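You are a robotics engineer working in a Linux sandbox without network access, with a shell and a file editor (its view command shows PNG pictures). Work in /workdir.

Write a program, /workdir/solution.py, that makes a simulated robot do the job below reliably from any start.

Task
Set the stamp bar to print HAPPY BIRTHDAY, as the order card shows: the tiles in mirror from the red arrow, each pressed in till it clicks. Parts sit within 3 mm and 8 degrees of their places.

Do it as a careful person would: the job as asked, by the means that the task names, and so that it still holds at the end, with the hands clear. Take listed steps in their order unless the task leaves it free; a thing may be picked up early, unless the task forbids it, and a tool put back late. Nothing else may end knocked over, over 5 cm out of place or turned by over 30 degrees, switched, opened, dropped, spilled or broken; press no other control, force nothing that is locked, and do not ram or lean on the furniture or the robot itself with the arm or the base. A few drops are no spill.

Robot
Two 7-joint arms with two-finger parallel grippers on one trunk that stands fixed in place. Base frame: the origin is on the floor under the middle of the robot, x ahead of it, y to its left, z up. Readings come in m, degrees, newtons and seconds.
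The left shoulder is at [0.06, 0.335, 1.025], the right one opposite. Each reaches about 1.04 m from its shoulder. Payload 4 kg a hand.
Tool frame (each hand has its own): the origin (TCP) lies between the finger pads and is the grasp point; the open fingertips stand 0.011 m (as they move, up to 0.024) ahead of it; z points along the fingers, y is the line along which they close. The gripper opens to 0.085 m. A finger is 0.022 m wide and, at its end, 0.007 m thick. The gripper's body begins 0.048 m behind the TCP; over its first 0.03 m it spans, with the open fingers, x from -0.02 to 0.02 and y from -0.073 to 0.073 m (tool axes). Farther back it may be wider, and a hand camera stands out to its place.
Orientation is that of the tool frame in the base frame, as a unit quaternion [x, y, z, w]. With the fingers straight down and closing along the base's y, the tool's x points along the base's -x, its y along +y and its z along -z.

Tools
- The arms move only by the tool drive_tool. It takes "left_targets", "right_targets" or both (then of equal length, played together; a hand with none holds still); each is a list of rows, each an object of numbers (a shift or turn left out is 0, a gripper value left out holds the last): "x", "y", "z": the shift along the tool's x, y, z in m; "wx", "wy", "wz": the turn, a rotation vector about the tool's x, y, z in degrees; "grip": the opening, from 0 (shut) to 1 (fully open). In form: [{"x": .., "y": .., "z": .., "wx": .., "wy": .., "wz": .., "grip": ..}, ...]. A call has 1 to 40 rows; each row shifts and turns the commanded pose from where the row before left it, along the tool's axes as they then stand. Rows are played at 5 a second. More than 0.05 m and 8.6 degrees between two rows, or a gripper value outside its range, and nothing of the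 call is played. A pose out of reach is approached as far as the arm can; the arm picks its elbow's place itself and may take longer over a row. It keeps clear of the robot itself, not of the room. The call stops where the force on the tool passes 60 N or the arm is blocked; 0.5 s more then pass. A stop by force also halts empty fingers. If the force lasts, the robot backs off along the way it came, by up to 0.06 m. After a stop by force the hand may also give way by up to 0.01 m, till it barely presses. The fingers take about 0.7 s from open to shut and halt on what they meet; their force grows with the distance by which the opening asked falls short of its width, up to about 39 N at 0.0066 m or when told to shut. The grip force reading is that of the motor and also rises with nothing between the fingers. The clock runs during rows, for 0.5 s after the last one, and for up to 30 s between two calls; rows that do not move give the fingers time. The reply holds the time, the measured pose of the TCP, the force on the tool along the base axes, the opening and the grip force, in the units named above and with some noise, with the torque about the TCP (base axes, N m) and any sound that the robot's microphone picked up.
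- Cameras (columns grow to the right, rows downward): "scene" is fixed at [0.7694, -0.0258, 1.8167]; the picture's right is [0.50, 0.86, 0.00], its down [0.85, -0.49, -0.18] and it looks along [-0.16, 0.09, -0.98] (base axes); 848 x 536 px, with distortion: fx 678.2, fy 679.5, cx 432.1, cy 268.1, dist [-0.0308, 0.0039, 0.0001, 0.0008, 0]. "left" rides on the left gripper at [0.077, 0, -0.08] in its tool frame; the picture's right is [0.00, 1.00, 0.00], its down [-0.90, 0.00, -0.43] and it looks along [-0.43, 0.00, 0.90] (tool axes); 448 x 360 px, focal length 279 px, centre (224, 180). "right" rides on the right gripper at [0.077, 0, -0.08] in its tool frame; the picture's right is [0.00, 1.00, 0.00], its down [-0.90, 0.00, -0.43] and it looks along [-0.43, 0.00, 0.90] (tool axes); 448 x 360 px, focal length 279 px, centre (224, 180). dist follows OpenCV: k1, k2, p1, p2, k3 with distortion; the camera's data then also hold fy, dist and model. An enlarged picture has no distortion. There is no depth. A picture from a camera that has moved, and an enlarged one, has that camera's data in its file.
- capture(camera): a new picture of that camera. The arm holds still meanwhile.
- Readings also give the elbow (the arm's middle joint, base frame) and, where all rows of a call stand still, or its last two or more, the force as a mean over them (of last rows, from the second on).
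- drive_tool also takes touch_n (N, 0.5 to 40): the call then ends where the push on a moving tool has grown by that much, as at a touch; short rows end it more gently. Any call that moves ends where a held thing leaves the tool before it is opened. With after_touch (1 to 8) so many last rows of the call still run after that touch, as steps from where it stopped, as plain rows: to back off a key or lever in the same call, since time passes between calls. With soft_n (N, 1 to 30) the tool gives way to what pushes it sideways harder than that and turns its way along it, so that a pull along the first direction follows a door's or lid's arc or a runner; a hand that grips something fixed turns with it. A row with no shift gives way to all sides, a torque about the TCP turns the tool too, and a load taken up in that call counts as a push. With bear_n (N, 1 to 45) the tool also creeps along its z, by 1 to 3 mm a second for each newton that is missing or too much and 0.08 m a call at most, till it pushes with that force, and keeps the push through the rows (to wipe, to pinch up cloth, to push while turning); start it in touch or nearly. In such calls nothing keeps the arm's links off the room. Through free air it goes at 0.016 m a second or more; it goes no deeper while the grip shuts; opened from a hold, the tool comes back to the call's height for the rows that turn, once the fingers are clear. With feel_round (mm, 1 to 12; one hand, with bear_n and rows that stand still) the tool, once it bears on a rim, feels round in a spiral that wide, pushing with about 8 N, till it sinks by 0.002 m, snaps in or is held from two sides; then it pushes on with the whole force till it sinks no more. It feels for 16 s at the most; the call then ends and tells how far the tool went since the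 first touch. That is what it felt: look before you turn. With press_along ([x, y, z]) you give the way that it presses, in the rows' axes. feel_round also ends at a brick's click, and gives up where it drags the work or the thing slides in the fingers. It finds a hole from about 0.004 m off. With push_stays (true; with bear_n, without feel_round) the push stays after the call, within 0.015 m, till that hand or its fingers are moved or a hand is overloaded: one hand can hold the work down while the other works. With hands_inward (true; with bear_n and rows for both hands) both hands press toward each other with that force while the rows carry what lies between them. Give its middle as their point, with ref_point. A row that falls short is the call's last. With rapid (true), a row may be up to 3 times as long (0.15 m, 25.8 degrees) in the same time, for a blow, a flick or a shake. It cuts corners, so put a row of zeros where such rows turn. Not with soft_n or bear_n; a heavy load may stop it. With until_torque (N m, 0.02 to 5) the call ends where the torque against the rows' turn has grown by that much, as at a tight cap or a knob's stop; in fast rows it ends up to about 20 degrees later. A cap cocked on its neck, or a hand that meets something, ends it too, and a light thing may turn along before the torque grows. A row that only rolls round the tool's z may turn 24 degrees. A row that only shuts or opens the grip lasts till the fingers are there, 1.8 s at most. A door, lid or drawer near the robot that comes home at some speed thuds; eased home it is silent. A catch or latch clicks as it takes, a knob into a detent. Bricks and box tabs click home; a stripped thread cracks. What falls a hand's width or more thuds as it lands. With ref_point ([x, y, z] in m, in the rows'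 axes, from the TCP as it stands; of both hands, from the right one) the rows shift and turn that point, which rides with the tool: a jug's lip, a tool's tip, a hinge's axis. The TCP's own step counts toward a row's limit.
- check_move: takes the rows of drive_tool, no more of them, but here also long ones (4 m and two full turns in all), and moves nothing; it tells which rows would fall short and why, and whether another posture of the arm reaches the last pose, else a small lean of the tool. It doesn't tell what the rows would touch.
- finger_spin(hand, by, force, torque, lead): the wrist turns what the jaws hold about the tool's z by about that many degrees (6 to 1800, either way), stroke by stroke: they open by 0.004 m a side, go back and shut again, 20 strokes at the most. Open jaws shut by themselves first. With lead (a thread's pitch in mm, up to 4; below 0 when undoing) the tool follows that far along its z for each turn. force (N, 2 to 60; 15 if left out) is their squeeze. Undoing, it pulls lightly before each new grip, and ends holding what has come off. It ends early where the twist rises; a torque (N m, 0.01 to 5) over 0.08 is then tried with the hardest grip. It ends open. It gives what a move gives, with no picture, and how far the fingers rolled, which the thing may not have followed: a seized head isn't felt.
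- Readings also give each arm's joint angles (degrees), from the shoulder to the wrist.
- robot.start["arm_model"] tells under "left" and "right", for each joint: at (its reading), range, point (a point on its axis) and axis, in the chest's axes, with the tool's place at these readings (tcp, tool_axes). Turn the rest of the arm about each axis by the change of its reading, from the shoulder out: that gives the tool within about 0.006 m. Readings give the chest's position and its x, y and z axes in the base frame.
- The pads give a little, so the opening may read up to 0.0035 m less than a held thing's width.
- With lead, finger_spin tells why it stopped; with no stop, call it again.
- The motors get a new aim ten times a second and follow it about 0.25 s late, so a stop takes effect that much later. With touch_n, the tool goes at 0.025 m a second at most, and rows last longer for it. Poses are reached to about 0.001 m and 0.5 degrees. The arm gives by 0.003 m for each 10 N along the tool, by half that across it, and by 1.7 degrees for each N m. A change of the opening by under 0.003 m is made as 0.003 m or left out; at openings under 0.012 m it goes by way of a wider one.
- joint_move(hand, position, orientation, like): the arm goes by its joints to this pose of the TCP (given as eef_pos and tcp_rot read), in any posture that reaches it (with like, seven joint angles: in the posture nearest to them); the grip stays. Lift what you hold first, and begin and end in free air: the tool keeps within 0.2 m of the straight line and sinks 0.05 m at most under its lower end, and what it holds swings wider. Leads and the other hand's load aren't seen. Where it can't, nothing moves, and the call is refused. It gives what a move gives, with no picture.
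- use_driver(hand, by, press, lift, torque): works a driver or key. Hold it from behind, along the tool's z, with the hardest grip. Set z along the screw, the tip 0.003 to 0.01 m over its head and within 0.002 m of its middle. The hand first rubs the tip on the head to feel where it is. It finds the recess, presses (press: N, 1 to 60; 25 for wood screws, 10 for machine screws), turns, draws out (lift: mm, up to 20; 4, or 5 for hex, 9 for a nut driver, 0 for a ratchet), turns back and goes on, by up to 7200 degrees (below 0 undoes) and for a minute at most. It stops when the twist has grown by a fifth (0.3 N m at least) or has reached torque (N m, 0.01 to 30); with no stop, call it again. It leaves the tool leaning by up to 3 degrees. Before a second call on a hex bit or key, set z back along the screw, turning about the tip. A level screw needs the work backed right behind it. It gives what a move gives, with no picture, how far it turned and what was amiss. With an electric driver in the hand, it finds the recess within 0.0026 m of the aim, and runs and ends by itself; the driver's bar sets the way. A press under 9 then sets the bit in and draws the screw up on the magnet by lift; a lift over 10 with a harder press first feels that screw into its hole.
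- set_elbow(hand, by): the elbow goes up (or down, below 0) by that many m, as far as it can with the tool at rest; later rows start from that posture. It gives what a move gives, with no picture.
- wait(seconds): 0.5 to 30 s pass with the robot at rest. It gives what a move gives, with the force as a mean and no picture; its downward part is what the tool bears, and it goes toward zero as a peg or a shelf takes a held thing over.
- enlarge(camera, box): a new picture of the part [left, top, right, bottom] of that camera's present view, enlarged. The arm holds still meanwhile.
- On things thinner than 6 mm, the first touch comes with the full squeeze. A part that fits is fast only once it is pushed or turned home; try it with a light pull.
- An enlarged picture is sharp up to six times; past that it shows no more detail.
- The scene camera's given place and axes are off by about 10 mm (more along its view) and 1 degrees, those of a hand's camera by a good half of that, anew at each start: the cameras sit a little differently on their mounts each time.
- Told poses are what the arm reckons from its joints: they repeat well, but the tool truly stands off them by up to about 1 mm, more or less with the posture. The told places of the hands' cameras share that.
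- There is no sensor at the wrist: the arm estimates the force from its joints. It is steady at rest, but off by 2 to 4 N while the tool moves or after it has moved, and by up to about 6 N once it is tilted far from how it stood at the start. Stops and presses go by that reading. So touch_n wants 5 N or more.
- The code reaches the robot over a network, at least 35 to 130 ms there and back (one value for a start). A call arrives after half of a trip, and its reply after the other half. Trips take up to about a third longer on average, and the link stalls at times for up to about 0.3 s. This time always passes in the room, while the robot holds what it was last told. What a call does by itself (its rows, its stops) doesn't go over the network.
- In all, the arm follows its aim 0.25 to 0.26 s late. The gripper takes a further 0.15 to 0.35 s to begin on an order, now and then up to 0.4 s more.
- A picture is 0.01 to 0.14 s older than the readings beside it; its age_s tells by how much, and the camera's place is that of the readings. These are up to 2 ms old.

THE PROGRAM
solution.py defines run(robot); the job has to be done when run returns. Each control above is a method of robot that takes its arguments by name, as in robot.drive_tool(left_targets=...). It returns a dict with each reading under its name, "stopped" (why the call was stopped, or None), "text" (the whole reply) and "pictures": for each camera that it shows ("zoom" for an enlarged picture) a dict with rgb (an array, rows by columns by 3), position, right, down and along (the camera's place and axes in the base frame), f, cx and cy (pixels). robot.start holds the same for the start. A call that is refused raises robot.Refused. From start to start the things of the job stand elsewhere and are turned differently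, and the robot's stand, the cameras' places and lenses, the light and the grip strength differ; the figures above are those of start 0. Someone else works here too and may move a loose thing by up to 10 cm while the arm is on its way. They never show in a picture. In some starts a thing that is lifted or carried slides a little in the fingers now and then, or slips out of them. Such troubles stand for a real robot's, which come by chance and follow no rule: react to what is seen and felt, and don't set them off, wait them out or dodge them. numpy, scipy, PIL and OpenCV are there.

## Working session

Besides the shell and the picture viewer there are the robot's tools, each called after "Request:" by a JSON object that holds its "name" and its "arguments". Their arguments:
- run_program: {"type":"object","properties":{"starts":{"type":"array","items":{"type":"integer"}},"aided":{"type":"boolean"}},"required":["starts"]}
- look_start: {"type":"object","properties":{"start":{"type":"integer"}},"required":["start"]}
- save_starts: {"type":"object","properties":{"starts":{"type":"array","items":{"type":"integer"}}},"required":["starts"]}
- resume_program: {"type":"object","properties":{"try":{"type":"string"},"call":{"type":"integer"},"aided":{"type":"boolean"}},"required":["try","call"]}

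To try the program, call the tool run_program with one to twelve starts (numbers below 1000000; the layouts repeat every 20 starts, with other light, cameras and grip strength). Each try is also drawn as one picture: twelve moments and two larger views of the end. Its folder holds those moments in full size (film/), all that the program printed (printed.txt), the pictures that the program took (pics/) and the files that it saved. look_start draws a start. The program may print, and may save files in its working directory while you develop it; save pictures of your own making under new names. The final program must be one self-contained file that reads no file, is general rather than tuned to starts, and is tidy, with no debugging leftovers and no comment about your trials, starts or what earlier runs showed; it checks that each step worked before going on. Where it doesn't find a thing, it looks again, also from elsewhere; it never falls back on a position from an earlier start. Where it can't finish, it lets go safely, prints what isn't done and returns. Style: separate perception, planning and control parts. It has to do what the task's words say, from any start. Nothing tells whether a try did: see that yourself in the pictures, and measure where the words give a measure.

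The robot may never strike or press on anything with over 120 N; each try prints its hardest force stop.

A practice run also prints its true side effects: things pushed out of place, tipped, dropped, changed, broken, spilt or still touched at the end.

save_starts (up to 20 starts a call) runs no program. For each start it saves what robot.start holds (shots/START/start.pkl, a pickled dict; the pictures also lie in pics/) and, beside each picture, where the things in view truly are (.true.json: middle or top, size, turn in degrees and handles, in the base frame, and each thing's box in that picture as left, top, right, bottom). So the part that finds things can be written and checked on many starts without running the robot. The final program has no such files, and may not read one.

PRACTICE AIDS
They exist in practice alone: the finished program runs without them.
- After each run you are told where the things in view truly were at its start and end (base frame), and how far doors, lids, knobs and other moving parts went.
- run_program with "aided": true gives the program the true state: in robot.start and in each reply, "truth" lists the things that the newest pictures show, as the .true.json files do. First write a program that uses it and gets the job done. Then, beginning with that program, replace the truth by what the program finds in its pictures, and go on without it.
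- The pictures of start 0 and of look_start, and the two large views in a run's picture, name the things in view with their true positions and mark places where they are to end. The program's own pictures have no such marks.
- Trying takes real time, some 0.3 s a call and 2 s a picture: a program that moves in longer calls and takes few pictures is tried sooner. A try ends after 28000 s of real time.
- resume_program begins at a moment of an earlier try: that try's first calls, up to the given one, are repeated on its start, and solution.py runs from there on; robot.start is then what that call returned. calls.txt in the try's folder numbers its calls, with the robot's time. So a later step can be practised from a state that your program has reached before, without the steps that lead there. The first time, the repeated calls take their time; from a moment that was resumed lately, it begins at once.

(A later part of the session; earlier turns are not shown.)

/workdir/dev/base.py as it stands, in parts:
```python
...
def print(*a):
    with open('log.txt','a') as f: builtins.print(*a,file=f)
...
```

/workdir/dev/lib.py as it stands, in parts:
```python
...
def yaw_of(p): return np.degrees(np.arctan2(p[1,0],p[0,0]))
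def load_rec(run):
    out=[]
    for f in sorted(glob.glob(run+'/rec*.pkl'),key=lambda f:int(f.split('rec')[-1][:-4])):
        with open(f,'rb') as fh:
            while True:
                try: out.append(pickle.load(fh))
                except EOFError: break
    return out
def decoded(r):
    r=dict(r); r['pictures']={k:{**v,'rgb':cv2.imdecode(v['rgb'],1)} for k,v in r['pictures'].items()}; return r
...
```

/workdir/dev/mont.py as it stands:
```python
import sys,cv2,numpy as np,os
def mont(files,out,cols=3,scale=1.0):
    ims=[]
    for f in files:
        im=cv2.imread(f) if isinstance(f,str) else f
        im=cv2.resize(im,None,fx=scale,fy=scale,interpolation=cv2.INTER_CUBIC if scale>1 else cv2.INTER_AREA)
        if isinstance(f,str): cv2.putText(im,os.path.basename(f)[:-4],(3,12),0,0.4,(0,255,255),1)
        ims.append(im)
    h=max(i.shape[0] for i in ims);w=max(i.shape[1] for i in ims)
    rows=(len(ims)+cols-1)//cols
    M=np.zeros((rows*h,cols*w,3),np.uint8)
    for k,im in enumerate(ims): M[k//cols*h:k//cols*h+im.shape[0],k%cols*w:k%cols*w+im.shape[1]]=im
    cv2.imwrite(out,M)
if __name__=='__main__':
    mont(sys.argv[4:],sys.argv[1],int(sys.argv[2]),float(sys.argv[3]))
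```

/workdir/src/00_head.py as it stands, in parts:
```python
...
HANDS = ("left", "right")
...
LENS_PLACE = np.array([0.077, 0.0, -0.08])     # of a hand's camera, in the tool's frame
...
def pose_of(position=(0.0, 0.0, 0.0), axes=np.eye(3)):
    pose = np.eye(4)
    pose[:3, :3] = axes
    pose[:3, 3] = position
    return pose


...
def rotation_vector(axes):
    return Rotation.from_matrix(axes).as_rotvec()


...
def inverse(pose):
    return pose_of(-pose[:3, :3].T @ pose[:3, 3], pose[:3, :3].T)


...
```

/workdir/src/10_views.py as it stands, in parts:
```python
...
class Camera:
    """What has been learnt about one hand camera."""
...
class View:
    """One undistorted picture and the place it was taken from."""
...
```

```bash
cd /workdir && cat src/21_grasps.py; cat src/14_table.py
```

```text
# =============================================================================
# Planning: how to take a tile and where to put it
# =============================================================================

READY = 0.038                                  # the hand waits this far short of a tile
LIFT = 0.012                                   # a tile is first lifted straight up by this
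HOVER = 0.040                                  # and is looked at this far over its place
FINGER_PLAY = 0.009                            # opening beyond a tile's width
PAD_OUTLINE = np.array([[side * x, 0.0, z] for side in (-1, 1)
                        for x, z in [(8.5, 23.5), (10.3, 22.8)] + [(11.0, z) for z in range(21, -6, -2)]]) * MM


@dataclass(eq=False)
class Grasp:
    tool: np.ndarray            # the tool's pose in the tile's frame
    width: float
    cost: float = 0.0
    square: bool = True         # whether the pads lie flat on two of the tile's faces

    @property
    def opening(self):
        return self.width + FINGER_PLAY

    @property
    def bodies(self):
        """The hand's parts with the tile held."""
        return bodies_of_hand(self.width, inverse(self.tool))


@functools.cache
def all_grasps():
    """Grips across the tile's length and width, from all round, at several depths and offsets."""
    grasps = []
    for closing, pitch, depth, offset in itertools.product(
            (Y, -Y, X, -X), range(-180, 180, 10), (2.5, 0.5, -1.5), (0.0, -2.5, 2.5, -4.5, 4.5)):
        along = about(closing, pitch) @ -Z
        tip = TILE_BODY.mean(axis=0) + (depth * along + offset * np.cross(closing, Z)) * MM
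        tool = pose_of(tip - FINGERTIP * along, np.column_stack([np.cross(closing, along), closing, along]))
        cost = 0.09 * (2.5 - depth) ** 2 + 0.04 * offset ** 2
        grasps.append(Grasp(tool, 2.0 * np.abs(closing) @ TILE_BODY[1], cost))
    return grasps


def rough_grasps(tile):
    """Grips from any side, however the tile is turned: good enough to bring it out of a tight place."""
    grasps = []
    for yaw, pitch in itertools.product(range(0, 360, 12), range(-60, 61, 6)):
        axes = tile.pose[:3, :3].T @ fingers_down(yaw, pitch)
        tool = pose_of(TILE_BODY.mean(axis=0) - (FINGERTIP - 2.0 * MM) * axes[:, 2], axes)
        skew = np.degrees(np.arccos(min(np.abs(axes[:, 1]).max(), 1.0)))
        grasps.append(Grasp(tool, np.ptp(corners(TILE_BODY) @ axes[:, 1]), skew / 15.0, square=False))
    return grasps


def seating_cost(tools, slot, filled, leeway=0.0):
    """Cost of holding a tile so (tool poses in the seat's frame) to set it; infinite if the pads are in the way.

    A pad that reaches past the tile's side comes down on the tile next to it.
    """
    pads = np.einsum("nij,pj->npi", tools[:, :3, :3], PAD_OUTLINE) + tools[:, None, :3, 3]
    ways = [way for way in (1, -1) if slot - way in filled]
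    low_x = np.where(pads[..., 2] < MM, pads[..., 0], 0.0)
    reach = np.max([0.0 * low_x] + [way * low_x for way in ways], axis=(0, 2))
    overhang = np.maximum(reach - (11.2 if len(ways) == 2 else 10.3) * MM, 0.0)
    depth = -pads[..., 2].min(axis=1)
    costs = (tilt_of(tools) / 16.0) ** 2 + 6.0 * overhang / MM + (len(ways) == 2) * np.maximum(depth / MM - 5.0, 0.0)
    fits = (np.abs(tools[:, 1, 1]) > 0.9) & (tilt_of(tools) < 36.0) & (overhang <= leeway)
    return np.where(fits & (depth < -TILE_BODY[0, 2] - 2 * MM + 2 * leeway), costs, np.inf)


def approach(tool):
    """The poses that the hand passes in taking a tile, or in putting it down."""
    lifted = shifted(tool, LIFT * Z)
    return np.array([tool, backed(tool, READY / 2), backed(tool, READY), lifted, backed(lifted, READY - LIFT)])


def hovering(tool, over_bar):
    """Where a held tile is looked at before it goes down. Over the bar, the hand stands aside to show the slot."""
    return shifted(tool, HOVER * Z - (0.028 * unit(tool[:3, 0] * [1.0, 1.0, 0.0]) if over_bar else 0.0))


def wriggle(tool):
    """Poses that work a tile's foot through the slot's bevelled mouth, which catches on a straight push."""
    heights = [6.5, 5.5, 4.5, 3.5] + [2.5] * 9
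    circling = [1.3 * about(Z, 60.0 * k)[:, 0] + height * Z for k, height in enumerate(heights)]
    return [shifted(tool, step * MM) for step in [8.0 * Z, *circling, 2.5 * Z]]


def crowding(side, tools, opening, obstacles, for_fingers=None):
    """A cost that grows as the hand comes near other things; infinite if it would strike them."""
    bodies = bodies_of_hand(opening)
    fingers = (for_fingers or obstacles).room(side, tools, bodies[:4]).min()
    rest = obstacles.room(side, tools, bodies[4:]).min()
    if fingers < -1.0 * MM or rest < 0.0:
        return np.inf
    return 4.0 * np.exp(-fingers / (2.5 * MM)) + 6.0 * (1.0 - rest / FAR) ** 3


def blindness(tool, point, obstacles):
    """A cost for a tool pose from which something may hide the point from the hand's camera."""
    eye = carry(tool, LENS_PLACE)
    sight = point + unit(eye - point) * np.linspace(0.05, np.linalg.norm(eye - point), 12)[:, None]
    return 5.0 * (obstacles.tree.query(sight)[0].min() < 0.014)


def effort(side, tools):
    return strain(side, tools) + (tilt_of(tools) / 32.0) ** 2


@dataclass(eq=False)
class Goal:
    """A place for a tile: a slot, or a free spot on the table."""
    pose: np.ndarray            # in the bar's frame for a slot, else in the base frame
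    slot: int = None
    cost: float = 0.0

    def place(self, table):
        return self.pose if self.slot is None else table.bar @ self.pose


@dataclass
class Plan:
    side: float
    grasp: Grasp
    goal: Goal
    cost: float


def slot_goals(slot):
    turns = (0.0, 180.0) if TEXT[slot] in HALF_TURN_ALIKE else (0.0,)
    return [Goal(seat_in_bar(slot) @ pose_of(axes=about(Z, turn)), slot) for turn in turns]


def free_spots(table, tile, count=14):
    """(place, cost) of bare spots that lie among the bar and the tiles' places, and so are on the table."""
    known, heights = table.known_points(without=tile), table.cloud[:, 2] - table.z
    hull = ConvexHull([*table.ground, *carry(table.bar, corners(BAR_BOX))[:, :2]]).equations
    spots = np.array(list(itertools.product(*(np.arange(low, high, 0.012) for low, high in WORK_AREA.T))))
    outside = (spots @ hull[:, :2].T + hull[:, 2]).max(axis=1)
    spots, outside = spots[outside < 0.01], outside[outside < 0.01]

    def distance_to(points):
        return cKDTree(points[:, :2]).query(spots)[0]

    solid = distance_to(np.vstack([known, table.cloud[heights > 0.02], *table.bad_spots]))
    high = distance_to(table.cloud[heights > 0.05])
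    around = cKDTree(table.cloud[:, :2]).query_ball_point(spots, 0.024)
    costs = (np.clip((0.055 - solid) / 0.015, 0.0, None) ** 2 + np.clip((0.15 - high) / 0.035, 0.0, None) ** 2
             + [np.clip(heights[some] / 0.008 - 0.4, 0.0, 1.0).sum() / 12.0 for some in around]
             + 5.0 * np.linalg.norm(spots - table.bar[:2, 3], axis=1)
             + 30.0 * np.clip(spots[:, 0] - table.bar[0, 3] - 0.1, 0.0, None) + 200.0 * np.clip(outside + 0.005, 0.0, None))
    costs[(solid < 0.033) | (high < 0.06)] = np.inf
    chosen = []
    for k in np.argsort(costs):
        if len(chosen) < count and costs[k] < 12.0 and all(np.linalg.norm(spots[k] - s) > 0.04 for s, _ in chosen):
            chosen.append((spots[k], costs[k]))
    return chosen


def resting_goals(table, tile, stances):
    """Ways to set a tile down on the table in one of the stances, which are (axes, cost)."""
    def resting(spot, axes):
        pose = pose_of([*spot, 0.0], axes)
        return shifted(pose, (table.z - lowest_point(pose)) * Z)

    return [Goal(resting(spot, about(Z, yaw) @ axes), None, cost + extra)
            for spot, cost in free_spots(table, tile) for axes, extra in stances for yaw in range(0, 360, 30)]


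class Planner:
    """Chooses hand, grasp and goal for one tile.

    barred lists (side, tool pose) where a hand has failed; stops, where the tile has been set down before.
    """

    def __init__(self, table, tile, slot, barred=(), stops=()):
        self.table, self.tile, self.slot, self.barred, self.stops = table, tile, slot, barred, stops
        self.obstacles = Obstacles(table, without=tile)
        self.beside_bar = Obstacles(table, without=tile, with_bar=False)

    def hand_costs(self, side, tools):
        """effort, plus a dear price near poses at which that hand has already failed."""
        costs = effort(side, tools)
        for other_side, pose in self.barred:
            near = np.linalg.norm(tools[..., :3, 3] - pose[:3, 3], axis=-1) < 0.02
            alike = np.einsum("...ij,ij", tools[..., :3, :3], pose[:3, :3]) > 1.0 + 2.0 * np.cos(np.radians(15.0))
            costs = costs + 12.0 * (near & alike) * (side == other_side)
        return costs

    def placing_costs(self, side, grasps, goals, leeway=0.0):
        """Costs, by grasp and goal, of all but the crowding at the goal."""
        tools = np.array([grasp.tool for grasp in grasps])
        costs = self.hand_costs(side, np.array([goal.place(self.table) for goal in goals]) @ tools[:, None])
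        for k, goal in enumerate(goals):
            costs[:, k] += goal.cost
            if goal.slot is None:
                costs[:, k] += sum(3.0 + 5.0 * (np.linalg.norm(goal.pose[:3, 3] - stop) < 0.03) for stop in self.stops)
            else:
                in_seat = inverse(seat_in_bar(goal.slot)) @ goal.pose @ tools
                costs[:, k] += seating_cost(in_seat, goal.slot, self.table.filled, leeway)
        return costs

    def crowding_at(self, side, grasp, goal):
        tool = goal.place(self.table) @ grasp.tool
        tools = [tool, backed(tool, READY), hovering(tool, goal.slot is not None)]
        if not np.isfinite(strain(side, np.array(tools))).all():
            return np.inf
        return crowding(side, tools, grasp.opening, self.obstacles, None if goal.slot is None else self.beside_bar)

    def cheapest(self, side, grasps, goals, costs, taking, best):
        """The cheapest plan, or best if there is none cheaper; taking gives a grasp's further cost."""
        looked = 0
        for flat in np.argsort(costs, axis=None):
            i, k = np.unravel_index(flat, costs.shape)
            if costs[i, k] >= (best.cost - 0.1 if best else 100.0) or looked > 150:
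                break
            cost = costs[i, k] + taking(side, grasps[i])
            if cost < (best.cost if best else np.inf):
                looked += 1
                cost += self.crowding_at(side, grasps[i], goals[k])
                if cost < (best.cost if best else np.inf):
                    best = Plan(side, grasps[i], goals[k], cost)
        return best

    def onward_costs(self, poses):
        """What it takes to bring the tile to its slot in one go, from each of these poses on a free spot."""
        grasps, goals, onward = all_grasps(), slot_goals(self.slot), np.full(len(poses), 60.0)
        for side in SIDES:
            costs = self.placing_costs(side, grasps, goals) + [[grasp.cost] for grasp in grasps]
            for i, k in zip(*np.unravel_index(np.argsort(costs, axis=None)[:60], costs.shape)):
                total = costs[i, k] + effort(side, poses @ grasps[i].tool)
                if (total < onward).any():
                    onward = np.minimum(onward, total + self.crowding_at(side, grasps[i], goals[k]))
        return onward

    def parking_goals(self):
        """Ways to set the tile down so that it is a step nearer to its slot."""
        stances = [(np.eye(3), 8.0)] + [(about(Y, turn), 25.0) for turn in (-90.0, 90.0) if self.tile.tilt > 100.0]
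        goals = resting_goals(self.table, self.tile, stances)
        upright = [goal for goal in goals if goal.pose[2, 2] > 0.9]
        if self.slot is not None and upright:
            for goal, cost in zip(upright, self.onward_costs(np.array([goal.pose for goal in upright]))):
                goal.cost += cost
        return goals

    def options(self, square=True):
        """Ever longer ways to the slot, each as (least cost, grasps, function that lists the goals)."""
        table, tile = self.table, self.tile
        if square and self.slot is not None:
            yield 0.0, all_grasps(), lambda: slot_goals(self.slot)
        if square:
            yield 9.0, all_grasps(), self.parking_goals
        yield 40.0, rough_grasps(tile), lambda: resting_goals(table, tile, [(tile.pose[:3, :3], 40.0)])

    def plan(self, hands):
        """The best plan for the tile as it lies, or None. hands: (present tool pose, cost of using it) by side."""
        @functools.cache
        def taking(side, grasp):
            tools = approach(self.tile.pose @ grasp.tool)
            if not np.isfinite(strain(side, tools)).all():
                return np.inf
            return (crowding(side, tools, grasp.opening, self.obstacles)
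                    + blindness(tools[2], self.tile.middle, self.obstacles))

        best = None
        for least, grasps, listing in self.options():
            if best and best.cost < least:
                break
            goals, tools = listing(), self.tile.pose @ np.array([grasp.tool for grasp in grasps])
            for side, (present, extra) in hands.items():
                costs = self.hand_costs(side, tools) + [grasp.cost + extra for grasp in grasps]
                costs += np.abs(posture(side, tools)[3] - posture(side, present)[3]) / 300.0
                usable = np.nonzero(np.isfinite(costs))[0]
                if len(usable) and goals:
                    some = [grasps[i] for i in usable]
                    costs = costs[usable, None] + self.placing_costs(side, some, goals)
                    best = self.cheapest(side, some, goals, costs, taking, best)
        return best

    def plan_held(self, side, grasp):
        """The best goal for the tile as it is held, or None."""
        best = None
        for least, _, listing in self.options(grasp.square):
            if not (best and best.cost < least) and (goals := listing()):
                costs = self.placing_costs(side, [grasp], goals, 2.0 * MM)
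                best = self.cheapest(side, [grasp], goals, costs, lambda *_: 0.0, best)
        return best


def with_tall_things_filled_in(cloud, table_z):
    """Tall things show only in part from above, so each is taken for a full column."""
    heights = cloud[:, 2] - table_z
    low, tall, middling = cloud[heights <= 0.14], cloud[heights > 0.14], cloud[heights > 0.045, :2]
    tall = tall[cKDTree(tall[:, :2]).query_ball_point(tall[:, :2], 0.05, return_length=True) >= 20]
    if not len(tall):
        return low
    around = 0.012 * np.array([about(Z, turn)[:2, 0] for turn in range(0, 360, 60)])
    base = [middling[cKDTree(tall[:, :2]).query(middling)[0] < 0.04], (tall[:, None, :2] + around).reshape(-1, 2)]
    base = thinned(np.vstack(base), 0.012)
    levels = np.linspace(table_z + 0.02, max(np.percentile(tall[:, 2], 98) + 0.01, table_z + 0.28), 18)
    return np.vstack([low, *(np.column_stack([base, np.full(len(base), z)]) for z in levels)])


TILE_POINTS = np.vstack([box_edge_samples(box, 3.0 * MM)[:, 0] for box in (TILE_BODY, TILE_FOOT, TILE_RELIEF)])
BAR_POINTS = np.array(list(itertools.product(np.linspace(*BAR_BOX[:, 0], 87), np.linspace(*BAR_BOX[:, 1], 7), [0.0])))


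@dataclass
class Table:
    """What is known of the table and of the things on it."""
    z: float = TABLE_Z
    bar: np.ndarray = None
    filled: set = field(default_factory=set)
    tiles: list = field(default_factory=list)          # the loose ones
    cloud: np.ndarray = None                           # edge points of everything else
    phantoms: list = field(default_factory=list)       # sightings that a closer look did not bear out
    ground: list = field(default_factory=list)         # places where a tile has lain
    bad_spots: list = field(default_factory=list)      # places that would not take a tile

    def seat(self, slot):
        return self.bar @ seat_in_bar(slot)

    def set_tiles(self):
        return [Tile(self.seat(slot), TEXT[slot], checked=True) for slot in self.filled]

    def note_tile(self, tile):
        """Enters a sighting in place of the earlier ones of that tile, unless it only shows less of the same."""
        known = self.tile_at(tile.middle)
        if known and known.letter and not tile.letter and np.linalg.norm(known.middle - tile.middle) < 0.007:
            return
        if all(np.linalg.norm(tile.middle - other.middle) > 0.012 for other in self.set_tiles()):
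            self.tiles = [t for t in self.tiles if np.linalg.norm(t.middle - tile.middle) > 0.015] + [tile]
            if tile.sure:
                self.cloud = self.cloud[~tile.touches(self.cloud)]
                self.ground.append(tile.middle[:2])

    def is_news(self, tile):
        """Whether a sighting adds to what is known, and is not one that has twice proved false."""
        if known := self.tile_at(tile.middle):
            return tile.quality > known.quality and not (known.checked and known.letter)
        alike = [np.linalg.norm(tile.middle - t.middle) < 0.008 and tile.letter == t.letter for t in self.phantoms]
        return sum(alike) < 2 and all(np.linalg.norm(tile.middle - t.middle) > 0.012 for t in self.set_tiles())

    def sits_in(self, tile, slot):
        """Whether the tile stands in its slot and only wants pressing."""
        distance, angle = gap_between(tile.pose, self.seat(slot))
        if TEXT[slot] in HALF_TURN_ALIKE:
            angle = min(angle, 180.0 - angle)
        return tile.letter == TEXT[slot] and distance < 3.7 * MM and angle < 8.0 and tile.tilt < 8.0

    def doubtful_tiles(self):
        """Loose tiles that may turn out to bear another letter than is known of them, the likeliest first."""
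        known = [tile.letter for tile in self.tiles + self.set_tiles()]
        blank = [tile for tile in self.tiles if tile.letter is None]
        misread = [tile for tile in self.tiles if tile.letter and not tile.checked and (
            tile.quality < 1.0 or known.count(tile.letter) > max(TEXT.count(tile.letter), 1))]
        return sorted(blank, key=lambda tile: -tile.quality) + sorted(misread, key=lambda tile: tile.quality)

    def tile_at(self, point):
        near = [t for t in self.tiles if np.linalg.norm(t.middle - point) < 0.016]
        return min(near, key=lambda t: np.linalg.norm(t.middle - point), default=None)

    def forget(self, tile):
        self.tiles = [t for t in self.tiles if t is not tile]

    def shows_flat(self, point):
        """Whether the survey found only flat things, such as the card's print, round the point."""
        heights = self.cloud[np.linalg.norm(self.cloud[:, :2] - point[:2], axis=1) < 0.01, 2] - self.z
        heights = heights[heights < 0.06]
        return len(heights) >= 5 and np.percentile(heights, 80) < 0.013

    def known_points(self, without=None, with_bar=True):
        """Points on the tiles and the bar."""
        tiles = [t for t in self.tiles if t.sure and t is not without] + (self.set_tiles() if with_bar else [])
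        bar = carry(self.bar, BAR_POINTS if with_bar else BAR_POINTS[:0])
        return np.vstack([bar, *(carry(t.pose, TILE_POINTS) for t in tiles)])

    def unexplained(self, spots):
        """The spots that no tile with a known letter accounts for."""
        known = np.reshape([t.middle for t in self.tiles + self.set_tiles() if t.letter], (-1, 3))
        return spots[~(np.linalg.norm(spots[:, None] - known, axis=2) < 0.021).any(axis=1)]
```

```bash
cd /workdir && cat dev/x4.py dev/rec.py dev/build.py dev/sum.sh
```

```text
# ---- dev tracing
def _yaw(p): return round(float(np.degrees(np.arctan2(p[1,0],p[0,0]))))
def _t(t): return f'{t.letter}:{t.quality:.2f}{t.middle.round(3)}y{_yaw(t.pose)}t{t.tilt:.0f}' if t else None
def _g(g):
    p=inverse(g.tool); return f'{(p[:3,3]*1000).round(1)} p{np.degrees(np.arctan2(p[0,2],-p[2,2])):.0f} w{g.width*1000:.0f}'
def _wrap(cls,name,before=None,after=None):
    f=getattr(cls,name) if cls else globals()[name]
    def g(*a,**k):
        if before: before(*a,**k)
        c=time.process_time(); r=f(*a,**k)
        if after: after(r,time.process_time()-c,*a,**k)
        return r
    setattr(cls,name,g) if cls else globals().__setitem__(name,g)
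_R=[None]; _t0=time.time()
def _dump(s,name):
    T=s.table; pickle.dump(dict(bar=T.bar,z=T.z,cloud=T.cloud,filled=set(T.filled),tiles=[(x.pose,x.letter,x.quality) for x in T.tiles],cams=[(h.camera.mount,h.camera.cast) for h in s.arms.hands],n=_R[0].n),open(name,'wb'))
def _surveyed(r,c,s):
    _dump(s,'state.pkl'); log('SURVEY call',_R[0].n,'real',round(time.time()-_t0),'cpu',round(c),'bar',s.table.bar[:3,3],_yaw(s.table.bar),len(s.table.tiles),' '.join(map(_t,s.table.tiles)))
    for h in s.arms.hands: log(' mount',(h.camera.mount[:3,3]*1000).round(1),np.degrees(rotation_vector(h.camera.mount[:3,:3])).round(2),h.camera.cast)
_wrap(Scout,'survey',after=_surveyed)
_wrap(Scout,'calibrate',after=lambda r,c,s,h,*v:log(' calibrated',h.name,s.table.bar[:3,3],np.degrees(s.table.bar[:2,2]).round(2)))
_wrap(Setter,'advance',before=lambda s,slot,looks:log('ADVANCE',slot,TEXT[slot],'call',_R[0].n))
_wrap(Setter,'plan',after=lambda p,c,s,t,slot,**k:log(' plan',_t(t),p and f'side {p.side:.0f} cost {p.cost:.1f} {"slot" if p.goal.slot is not None else "PARK "+str(p.goal.pose[:2,3].round(3))} {_g(p.grasp) if p.grasp.square else "ROUGH"} tilt {tilt_of(t.pose@p.grasp.tool):.0f}/{tilt_of(p.goal.place(s.table)@p.grasp.tool):.0f}',f'cpu {c:.1f}'))
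_wrap(Scout,'examine',after=lambda r,c,*a:log(' examined',_t(r),'call',_R[0].n))
_wrap(Setter,'pick_up',after=lambda r,c,s,h,*a:log(' picked',_g(s.held),h.opening))
_wrap(None,'grasp_seen',after=lambda r,c,*a:log('  in hand',_R[0].n,'NOT SEEN' if r is None else _g(Grasp(r,0))))
_B=[None]
_wrap(Scout,'follow_bar',before=lambda s,*a,**k:_B.__setitem__(0,s.table.bar),after=lambda r,c,s,*a,**k:log('  bar',_R[0].n,((inverse(_B[0])@s.table.bar)[:3,3]*1000).round(1) if r else 'NOT SEEN'))
_S=[None]
def _height(h): 
    s=_S[0]
    return s.held and min(((inverse(s.table.seat(k))@h.pose@inverse(s.held.tool))[:3,3]*1000 for k in range(14)),key=np.linalg.norm).round(1)
_wrap(Hand,'follow',after=lambda r,c,h,path,*a,**k:k.get('touch_n',0)>=13 and log('  wriggle' if k['touch_n']==13 else '  press',_R[0].n,_height(h),'clicks',h.clicks))
_wrap(Setter,'put_down',after=lambda r,c,s,h,g:log(' put down',_t(s.table.tiles[-1]) if r else 'NOT DONE'))
_wrap(Hand,'untangle',after=lambda r,c,h:log(' UNTANGLE',_R[0].n))
_wrap(Setter,'press_home',before=lambda *a:log(' PRESS HOME'))
_wrap(Scout,'find_bar_again',before=lambda *a:log(' FIND BAR AGAIN'))
_wrap(Scout,'look_over',after=lambda r,c,s,place,yaws,*a:log(' looked over',np.round(place,3),yaws,'call',_R[0].n,''.join(t.letter or '?' for t in s.table.tiles)))
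_wrap(Scout,'proofread',after=lambda r,c,s:log('PROOF',_R[0].n,{k:v if v is None else round(float(v)*1000,1) for k,v in r.items()}))
_wrap(Setter,'__init__',after=lambda r,c,s,robot:_S.__setitem__(0,s))
_wrap(Setter,'recover',before=lambda s,place:_dump(s,f'state{_R[0].n}.pkl'))
def print(*a):
    import sys
    e=sys.exc_info()[1]
    if e is not None and not isinstance(e,Trouble): log('EXC',traceback.format_exc())
    log('PRINT',*a,'call',_R[0].n); builtins.print(*a)
_run=run
def run(robot):
    _R[0]=Rec(robot)
    try: _run(_R[0])
    except _Late: log('PRINT TOO LONG'); builtins.print('dev: too long')
    except Exception: log(traceback.format_exc()); raise
    finally: log('END real',round(time.time()-_t0),'cpu',round(time.process_time()))
# ---- dev recorder
import pickle, time, builtins, traceback
_T=[0.0]
def log(*a):
    with open('log.txt','a') as f: builtins.print(f'[{_T[0]:.0f}]',*a,file=f)
np.set_printoptions(precision=4,suppress=True,linewidth=170)
class _Late(BaseException): pass
class Rec:
    def __init__(s,robot):
        s._r=robot; s.start=robot.start; s.Refused=robot.Refused; s.n=0; s.truth=robot.start.get('truth')
        s._save('start',{},robot.start)
    def _save(s,name,kw,r):
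        r=dict(r); r['pictures']={k:{**v,'rgb':cv2.imencode('.png',np.asarray(v['rgb']))[1]} for k,v in (r.get('pictures') or {}).items() if k!='scene'}
        with open(f'rec{s.n//150}.pkl','ab') as f: pickle.dump((name,kw,r),f)
    def __getattr__(s,name):
        def call(**kw):
            r=getattr(s._r,name)(**kw); s.n+=1; s._save(name,kw,r); _T[0]=r.get('t',_T[0])
            if time.time()-_t0>4200: raise _Late()
            if name=='drive_tool':
                extra=[l[:150] for l in r['text'].split('\n') if not l.startswith(('left_','right_','chest','t:','truth','left joints','right joints'))]
                extra=[l.split(':')[0]+' touch' if 'changed by as much' in l else l for l in extra]
                if extra: log('  #',s.n,kw.get('touch_n',''),extra)
            if name=='check_move' and 'fall short' in r['text']: log('  #',s.n,r['text'][:200])
            return r
        return call
"""build.py [extra.py ...]: src/*.py (+ dev extras) -> solution.py"""
import glob,sys
s=''.join(open(f).read() for f in sorted(glob.glob('/workdir/src/*.py')))
for f in sys.argv[1:]: s+='\n'+open(f).read()
open('/workdir/solution.py','w').write(s.rstrip()+'\n')
compile(s,'solution.py','exec'); print(len(s.split('\n')),'lines')
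#!/bin/bash
# sum.sh run...: the notable lines of runs
for r in "$@"; do echo "== $r: advances $(grep -c ADVANCE $r/log.txt) parks $(grep -c 'put down' $r/log.txt) wriggles $(grep -c wriggle $r/log.txt) looks $(grep -c 'looked over' $r/log.txt)"; grep -E 'PRINT|END|PRESS HOME|FIND|NOT SEEN|ROUGH|EXC|Error|stopped (in|after) row [0-9]+ \([a-z ]*\): ' $r/log.txt | grep -v 'The bar is set' | cut -c1-${W:-130} | head -${N:-14}; done
```

```bash
cd /workdir && sed -n 1,110p src/10_views.py; sed -n '/^def fit_mount/,$p' src/11_bar.py; sed -n '/^def height_in_slot/,/^def /p' src/12_tiles.py
```

```text
# =============================================================================
# Perception: pictures and edge fitting
# =============================================================================

@dataclass
class Camera:
    """What has been learnt about one hand camera."""
    mount: np.ndarray = field(default_factory=lambda: np.eye(4))    # true pose in the told one
    cast: np.ndarray = field(default_factory=lambda: np.zeros(2))   # log red/green, blue/green of grey

    def learn_cast(self, views):
        colour = np.concatenate([cv2.blur(v.rgb, (5, 5))[:220:4, ::4].reshape(-1, 3) for v in views])
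        logs = np.log(colour + 12.0)
        tint = logs[:, [0, 2]] - logs[:, [1]]
        grey = (np.abs(tint) < 0.15).all(axis=1) & (colour.max(axis=1) < 245) & (colour[:, 1] > 90)
        if grey.sum() > 50:
            self.cast = np.median(tint[grey], axis=0)


class View:
    """One undistorted picture and the place it was taken from."""

    def __init__(self, picture, camera):
        axes = np.column_stack([picture["right"], picture["down"], picture["along"]])
        self.told = pose_of(picture["position"], Rotation.from_matrix(axes).as_matrix())
        self.camera = camera
        self.rgb = np.asarray(picture["rgb"])
        self.f = float(picture["f"])
        self.centre = np.array([picture["cx"], picture["cy"]]) - 0.5
        self.size = np.array(self.rgb.shape[1::-1])
        self.blockers = []                     # (pose, box) of things known to be in the way

    @property
    def pose(self):
        return self.told @ self.camera.mount

    @property
    def eye(self):
        return self.pose[:3, 3]

    def moved(self, shift):
        other = copy.copy(self)
        other.told = shifted(self.told, shift)
        return other

    def hide_tile(self, pose):
        self.blockers += [(pose, grown(box, MM)) for box in (TILE_BODY, TILE_FOOT, TILE_RELIEF)]

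    def colour(self):
        return cv2.GaussianBlur(self.rgb.astype(np.float32), (0, 0), 0.9)

    def tints(self, colour):
        """Log red/green and blue/green of colours, free of the camera's cast."""
        logs, unburnt = np.log(colour + 12.0), np.clip((255.0 - colour[..., 1]) / 55.0, 0.0, 1.0)
        return (logs[..., 0] - logs[..., 1] - float(self.camera.cast[0]) * unburnt,
                logs[..., 2] - logs[..., 1] - float(self.camera.cast[1]) * unburnt)

    def pinkness(self, colour):
        """Above 0 for pink and red; 0 or less for grey, wood, blue and green."""
        red, blue = self.tints(colour)
        return np.minimum(np.minimum(red, red + 1.5 * blue), 2.0 * red - 1.2 * blue)

    def pale_pink(self, colour):
        """Whether colours may be a tile's body: in any light, next to wood, or burnt out."""
        red, blue = self.tints(colour)
        return ((red > 0.015) & (red < 0.5) & (red + blue > 0.0) & (blue < red + 0.1)) | (colour.min(axis=-1) > 225)

    def project(self, points):
        local = carry(inverse(self.pose), points)
        return local[..., :2] / np.maximum(local[..., 2:], 1e-3) * self.f + self.centre

    def shows(self, pixels, border=1.0):
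        return ((pixels >= border) & (pixels <= self.size - 1 - border)).all(axis=-1)

    def unblocked(self, points):
        free = np.ones(len(points), bool)
        for pose, box in self.blockers:
            back = inverse(pose)
            free &= ~hidden_by(box, carry(back, points), carry(back, self.eye))
        return free

    def at_height(self, pixels, z):
        """Where the rays through the pixels meet a level plane."""
        flat = (np.asarray(pixels, float) - self.centre) / self.f
        rays = np.concatenate([flat, np.ones(flat.shape[:-1] + (1,))], axis=-1) @ self.pose[:3, :3].T
        return self.eye + rays * ((z - self.eye[2]) / np.minimum(rays[..., 2:], -1e-3))

    def sample(self, pixels):
        grid = np.asarray(pixels, np.float32).reshape(len(pixels), -1, 2)
        values = cv2.remap(self.colour, grid, None, cv2.INTER_LINEAR, borderMode=cv2.BORDER_REPLICATE)
        return values.reshape(pixels.shape[:-1] + (3,))

    def homography(self, plane):
        """Takes (x, y, 1) on the z = 0 plane of a pose to pixels."""
        local = inverse(self.pose) @ plane
        lens = np.array([[self.f, 0, self.centre[0]], [0, self.f, self.centre[1]], [0, 0, 1]])
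        return lens @ local[:3, [0, 1, 3]]

    def flatten(self, image, plane, low, step, shape):
        """The image as it lies on a plane: columns along x, rows along y, from the point low."""
        grid = np.array([[step, 0, low[0]], [0, step, low[1]], [0, 0, 1]])
        return cv2.warpPerspective(image, self.homography(plane) @ grid, tuple(shape),
                                   flags=cv2.INTER_LINEAR | cv2.WARP_INVERSE_MAP)


@functools.cache
def clear_of_fingers():
    """The part of a wide picture that the open fingers leave free."""
    mask = np.ones(PICTURE[::-1].astype(int), np.uint8)
def fit_mount(camera, sightings, bar, top=None):
    """Sets a camera's mount so that its sightings of the bar agree; returns the bar's pose.

    top is a point of the bar's top that the hand has touched, if there is one.
    """
    spread = np.array([6 * MM] * 3 + [np.radians(0.7)] * 3)
    trust = [np.sqrt(m.weights / max(m.weights.sum(), 150.0)) / (0.001 * np.linalg.norm(m.view.eye - bar[:3, 3]))
             for m in sightings]

    def misses(x):
        camera.mount = nudged(np.eye(4), x[6:] * spread)
        pose = nudged(bar, x[:6] * spread)
        height = (pose[2, 3] - TABLE_Z + BAR_BOX[0, 2]) / (6 * MM)
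        if top is not None:
            height = carry(inverse(pose), top)[2] / (0.2 * MM)
        plausible = [*x[6:], *(pose[:2, 2] / np.radians(1.0)), height]
        return np.concatenate([m.misses(pose) * t for m, t in zip(sightings, trust)] + [plausible, 0.1 * x[:6]])

    x = np.zeros(12)
    for _ in range(2):
        x = least_squares(misses, x, max_nfev=8).x
        misses(x)
        pose = nudged(bar, x[:6] * spread)
        trust = [t / np.sqrt(1.0 + (m.misses(pose) / (1.5 * MM)) ** 2) for m, t in zip(sightings, trust)]
    return pose


def agreeing(camera, sightings, bar):
    """The sightings, without those that the others do not bear out."""
    def discord(some):
        pose = fit_mount(camera, some, bar)
        return max(np.abs(m.misses(pose)).mean() for m in some)

    while len(sightings) > 3 and discord(sightings) > 1.3 * MM:
        sightings = min(itertools.combinations(sightings, len(sightings) - 1), key=discord)
    return list(sightings)


def height_in_slot(view, seat, letter):
    """How far a tile stands over its seat; None if the view does not show that letter there."""
    pose, found = fit_pose([view], tile_model(letter), seat, (2.5, 1.6, 1.0, 0.7),
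                           slack=(0.03 * MM, 0.03 * MM, 0.01, 0.003, 0.003, 0.02))
    share, count = support(found, pose, [DARK_INSIDE], 0.6 * MM)
    return carry(inverse(seat), pose[:3, 3])[2] if share > 0.6 and count > 20 else None


def centred(tool):
```

```bash
cd /workdir && cat dev/lib.py dev/ed.py; grep -n "pop" runs/016_*/log.txt runs/011_*/log.txt | cut -c1-220 | head
```

```text
import glob,sys,pickle,time,os
sys.path.insert(0,'/workdir/dev')
from mont import mont
for f in sorted(glob.glob('/workdir/src/*.py')): exec(compile(open(f).read(),f,'exec'))
np.set_printoptions(precision=4,suppress=True,linewidth=170)
def load_survey(path):
    d=pickle.load(open(path,'rb')); cams={h:Camera() for h in HANDS}; V=[]
    for w in d['views']:
        w['rgb']=cv2.imdecode(w['png'],1); v=View(w,cams[w['hand']]); v.tag=w['tag']; v.hand=w['hand']; v.truth=w.get('truth'); V.append(v)
    for h in HANDS: cams[h].learn_cast([v for v in V if v.hand==h and v.tag=='ref'])
    return d,cams,V
def draw(view,items,scale=1):
    im=cv2.resize(np.ascontiguousarray(view.rgb[...,::-1]),None,fx=scale,fy=scale)
    for model,pose,txt in items:
        e=model(carry(inverse(pose),view.eye)).moved(pose)
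        for p,k in zip((view.project(e.points)+.5)*scale-.5,e.kind):
            if abs(p).max()<5000: cv2.circle(im,tuple(np.round(p*16).astype(int)),10,[(0,255,0),(0,255,255),(255,100,0)][k],-1,cv2.LINE_AA,4)
        if txt: cv2.putText(im,txt,tuple(int(x) for x in np.clip(view.project(pose[:3,3])*scale+[-50,-60],14,[300*scale,350*scale])),0,.6,(255,255,0),2)
    return im
def yaw_of(p): return np.degrees(np.arctan2(p[1,0],p[0,0]))
def load_rec(run):
    out=[]
    for f in sorted(glob.glob(run+'/rec*.pkl'),key=lambda f:int(f.split('rec')[-1][:-4])):
        with open(f,'rb') as fh:
            while True:
                try: out.append(pickle.load(fh))
                except EOFError: break
    return out
def decoded(r):
    r=dict(r); r['pictures']={k:{**v,'rgb':cv2.imdecode(v['rgb'],1)} for k,v in r['pictures'].items()}; return r
class Done(BaseException): pass
class Replay:
    class Refused(Exception): pass
    def __init__(s,run,stop=10**9): s.rec=load_rec(run); s.start=decoded(s.rec[0][2]); s.n=0; s.stop=stop
    def __getattr__(s,name):
        def call(**kw):
            if s.n+1>=min(len(s.rec),s.stop+1): raise Done('end')
            if s.rec[s.n+1][0]!=name: raise Done(f'diverged at {s.n+1}: {name} vs {s.rec[s.n+1][0]}')
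            s.n+=1; return decoded(s.rec[s.n][2])
        return call
def views_of(run,cams=None):
    """{call number: View}; fresh cameras unless given"""
    cams=cams or {h:Camera() for h in HANDS}; V={}
    for n,(name,kw,r) in enumerate(load_rec(run)):
        if name=='enlarge':
            v=View(decoded(r)['pictures']['zoom'],cams[kw['camera']]); v.hand=kw['camera']; v.n=n; v.truth=r.get('truth'); v.wide=v.f<300; V[n]=v
    return cams,V
def map_of(T,lo=(.44,-.42),hi=(.88,.58),px=1700,zmax=.03,marks=()):
    im=np.zeros((int((hi[0]-lo[0])*px),int((hi[1]-lo[1])*px),3),np.uint8)
    uv=lambda p:(int((hi[1]-p[1])*px),int((hi[0]-p[0])*px))
    P=T.cloud[T.cloud[:,2]>T.z+.004]; P=P[np.argsort(P[:,2])]
    col=cv2.applyColorMap(np.clip((P[:,2]-T.z)/zmax*255,0,255).astype(np.uint8)[:,None],cv2.COLORMAP_JET)[:,0]
    for p,c in zip(P,col): cv2.circle(im,uv(p),1,tuple(int(x) for x in c),-1)
    for t in T.tiles+T.set_tiles():
        cv2.polylines(im,[cv2.convexHull(np.array([uv(p) for p in carry(t.pose,TILE_CORNERS)]))],True,(255,255,255),1); cv2.putText(im,t.letter or '?',tuple(np.array(uv(t.middle))+[-5,5]),0,.5,(255,255,255),1)
    cv2.polylines(im,[cv2.convexHull(np.array([uv(p) for p in carry(T.bar,corners(BAR_BOX))]))],True,(255,255,255),1)
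    for m in marks: cv2.circle(im,uv(m),6,(255,0,255),1)
    return im
def inhand_cases():
    for f in sorted(glob.glob('/workdir/dev/inhand_*.pkl')):
        for d in pickle.load(open(f,'rb')):
            d['view']=View({**d['pic'],'rgb':cv2.imdecode(d['pic']['rgb'],1)},Camera(d['mount'],d['cast'])); d['view'].blockers=d['blockers']; d['tag']=d['run'][-6:]+f":{d['n']}"; yield d
def gtxt(tool):
    p=inverse(tool); return f'{(p[:3,3]*1000).round(1)} p{np.degrees(np.arctan2(p[0,2],-p[2,2])):.1f}'
def sub(f,old,new,n=1):
    f='/workdir/'+(f if '/' in f else 'src/'+f); s=open(f).read(); assert s.count(old)>=1,(f,old); open(f,'w').write(s.replace(old,new) if n==0 else s.replace(old,new,n))
def between(f,a,b,new):
    f='/workdir/'+(f if '/' in f else 'src/'+f); s=open(f).read(); i=s.index(a); j=s.index(b,i) if b else len(s); open(f,'w').write(s[:i]+new+s[j:])
runs/016_start15/log.txt:135:[425]   # 361  ['heard: pop']
runs/016_start15/log.txt:317:[788]   # 679  ['heard: pop']
runs/011_start2/log.txt:907:[3642]   # 1828  ['heard: pop']
runs/011_start2/log.txt:1069:[4452]   # 2365  ['heard: pop']
```

```bash
cd /workdir && cat > dev/t.py <<'E'
exec(open('/workdir/dev/lib.py').read())
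for s in range(20):
    st=pickle.load(open(f'shots/{s}/start.pkl','rb')); o=[]
    for h in HANDS:
        pose=pose_of(st[h+'_eef_pos'],Rotation.from_quat(st[h+'_tcp_rot']).as_matrix())
        v=View(st['pictures'][h],Camera()); l=inverse(pose)@v.told
        o.append(f"{((l[:3,3]-LENS_PLACE)*1000).round(1)} f{v.f:.0f} {np.degrees(rotation_vector(l[:3,:3])).round(1)}")
    print(s,*o)
for run in ['runs/016_start15','runs/016_start12']:
    rec=load_rec(run); last={}
    for n,(name,kw,r) in enumerate(rec[:400]):
        for h in HANDS:
            if h+'_eef_pos' in r: last[h]=r
        if name=='enlarge' and n%9==0:
            h=kw['camera']; q=last[h]
            pose=pose_of(q[h+'_eef_pos'],Rotation.from_quat(q[h+'_tcp_rot']).as_matrix())
            v=View(decoded(r)['pictures']['zoom'],Camera()); l=inverse(pose)@v.told
            print(n,h,'own' if q is r else 'prev',((l[:3,3]-LENS_PLACE)*1000).round(1),'base',(pose[:3,:3]@(l[:3,3]-LENS_PLACE)*1000).round(1),round(yaw_of(pose)))
E
python dev/t.py
```

```text
0 [-0.5 -0.   0.2] f279 [-20.  -20.1  88.5] [-0.7  0.3 -0.7] f279 [-20.  -20.1  88.4]
1 [-0.  -0.4  0.3] f279 [-20.  -20.   88.3] [-0.1 -0.1 -0.7] f279 [-19.9 -20.   88.4]
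2 [0.1 0.5 0.2] f279 [-20.  -19.9  88.4] [ 0.5  0.2 -0.8] f279 [-20.  -19.9  88.4]
3 [0.  0.4 0.3] f279 [-20.  -20.   88.4] [ 0.3  0.  -0.9] f279 [-20.  -20.   88.4]
4 [ 0.2 -0.2  0.3] f279 [-20.  -20.   88.5] [-0.6 -0.8 -1.1] f279 [-20.  -19.9  88.4]
5 [ 0.4 -0.6  0.3] f279 [-20.  -20.   88.4] [-0.6 -0.4 -1.2] f279 [-20.  -20.   88.5]
6 [ 0.4 -0.4  0.4] f279 [-20.  -20.   88.4] [-0.5 -0.4 -1. ] f279 [-19.9 -20.   88.3]
7 [0.3 0.1 0.5] f279 [-19.9 -20.1  88.4] [-0.1 -0.1 -0.5] f279 [-19.9 -20.1  88.4]
8 [-0.4 -0.4  0.2] f279 [-20.1 -20.   88.4] [-0.3  0.3 -0.8] f279 [-20.  -20.   88.4]
9 [0.1 0.9 0.2] f279 [-20.  -20.   88.4] [ 0.4 -0.  -1. ] f279 [-20.  -19.9  88.4]
10 [-0.3 -0.2  0.3] f279 [-19.9 -19.9  88.4] [-0.5  0.1 -0.8] f279 [-20.  -19.9  88.4]
11 [-0.9  0.2  0.4] f279 [-20.1 -20.   88.3] [-0.2  0.8 -1.1] f279 [-20.  -20.   88.4]
12 [-0.  -0.7  0.2] f279 [-20.1 -20.   88.4] [-0.6 -0.1 -0.8] f279 [-20.  -20.   88.5]
13 [0.4 0.2 0.4] f279 [-20.  -20.   88.4] [ 0.1 -0.2 -0.4] f279 [-20.  -20.1  88.4]
14 [-0.6 -0.   0.1] f279 [-19.9 -19.9  88.5] [-0.5  0.6 -0.7] f279 [-19.9 -19.9  88.4]
15 [-0.2 -0.1  0.3] f279 [-20.  -20.   88.3] [-3.3  0.2  6.1] f279 [-20.  -20.1  88.4]
16 [-0.3  0.2  0.4] f279 [-20.  -19.8  88.4] [ 0.3  0.4 -0.7] f279 [-20.  -19.9  88.4]
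17 [ 0.4 -0.1  0. ] f279 [-20.  -19.9  88.3] [ 0.  -0.6 -0.8] f279 [-20.1 -19.8  88.3]
18 [-0.7 -0.2  0.2] f279 [-20.  -20.   88.4] [-0.1  0.5 -0.6] f279 [-20.1 -20.   88.4]
19 [ 0.2 -0.5  0.5] f279 [-20.  -19.9  88.3] [-0.5 -0.6 -1. ] f279 [-20.  -20.   88.3]
63 left prev [-0.1 -0.4  0.3] base [ 0.4  0.1 -0.4] -80
99 left prev [0.2 0.  0.3] base [ 0.4 -0.  -0.1] 0
117 left prev [ 0.5 -0.7  0.4] base [ 0.6  0.7 -0.1] 0
126 left prev [0.4 0.3 0.8] base [ 0.7 -0.3 -0.5] 0
135 left prev [ 0.2 -0.6  0.3] base [ 0.7 -0.1 -0.3] -82
225 right prev [-3.1  0.1  6.4] base [-1.5 -2.8 -6.4] 60
252 right prev [-3.5 -0.3  6.2] base [ 0.1  3.4 -6.3] -88
270 right prev [-3.8 -0.2  6.2] base [ 0.2  3.8 -6.3] -88
279 right prev [-3.7 -0.4  6.3] base [ 0.4  3.7 -6.4] -88
297 left prev [0.5 0.1 0.4] base [ 0.5 -0.1 -0.4] 0
333 right prev [-2.9 -0.5  5.8] base [-1.8  0.6 -6.2] 19
342 right prev [-3.6  0.6  6.2] base [ 5.4  0.7 -4.7] -179
369 right prev [-3.4 -0.1  6.3] base [-0.1  5.5 -4.7] -88
378 right prev [-3.9 -0.4  6.5] base [ 0.2  5.9 -4.7] -88
396 right prev [-3.   0.4  6.3] base [ 1.9 -2.4 -6.3] 120
63 left prev [0.4 0.2 0.5] base [-0.1 -0.5 -0.4] -79
99 right prev [ 1.   0.4 -0.8] base [ 0.4 -0.4  1.2] 0
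117 right prev [ 0.7  0.5 -0.7] base [ 0.3 -0.5  1. ] 0
126 right prev [ 1.1  0.8 -0.6] base [ 0.7 -0.8  1. ] 0
135 right prev [-0.3  0.7 -1.3] base [ 0.6 -0.4  1.3] 73
171 right prev [-0.1  0.5 -0.8] base [ 0.5 -0.1  0.8] 86
189 right prev [-0.2  0.7 -0.8] base [ 0.7 -0.3  0.8] 87
198 right prev [-0.6  0.6 -0.9] base [ 0.5 -0.6  0.9] 86
252 right prev [-0.5  0.8 -1.1] base [ 0.8 -0.5  1.1] 87
261 right prev [-0.3  0.2 -1. ] base [ 0.2 -0.3  1. ] 86
297 right prev [-0.   0.5 -1.1] base [ 0.5 -0.   1.1] 87
324 left prev [ 0.7 -0.3  0.1] base [ 0.3 -0.7  0. ] -93
360 right prev [-0.7  0.2 -0.5] base [ 0.6 -0.1  0.6] 150
378 right prev [ 0.1  0.5 -1. ] base [ 0.5 -0.1  1. ] 87
```

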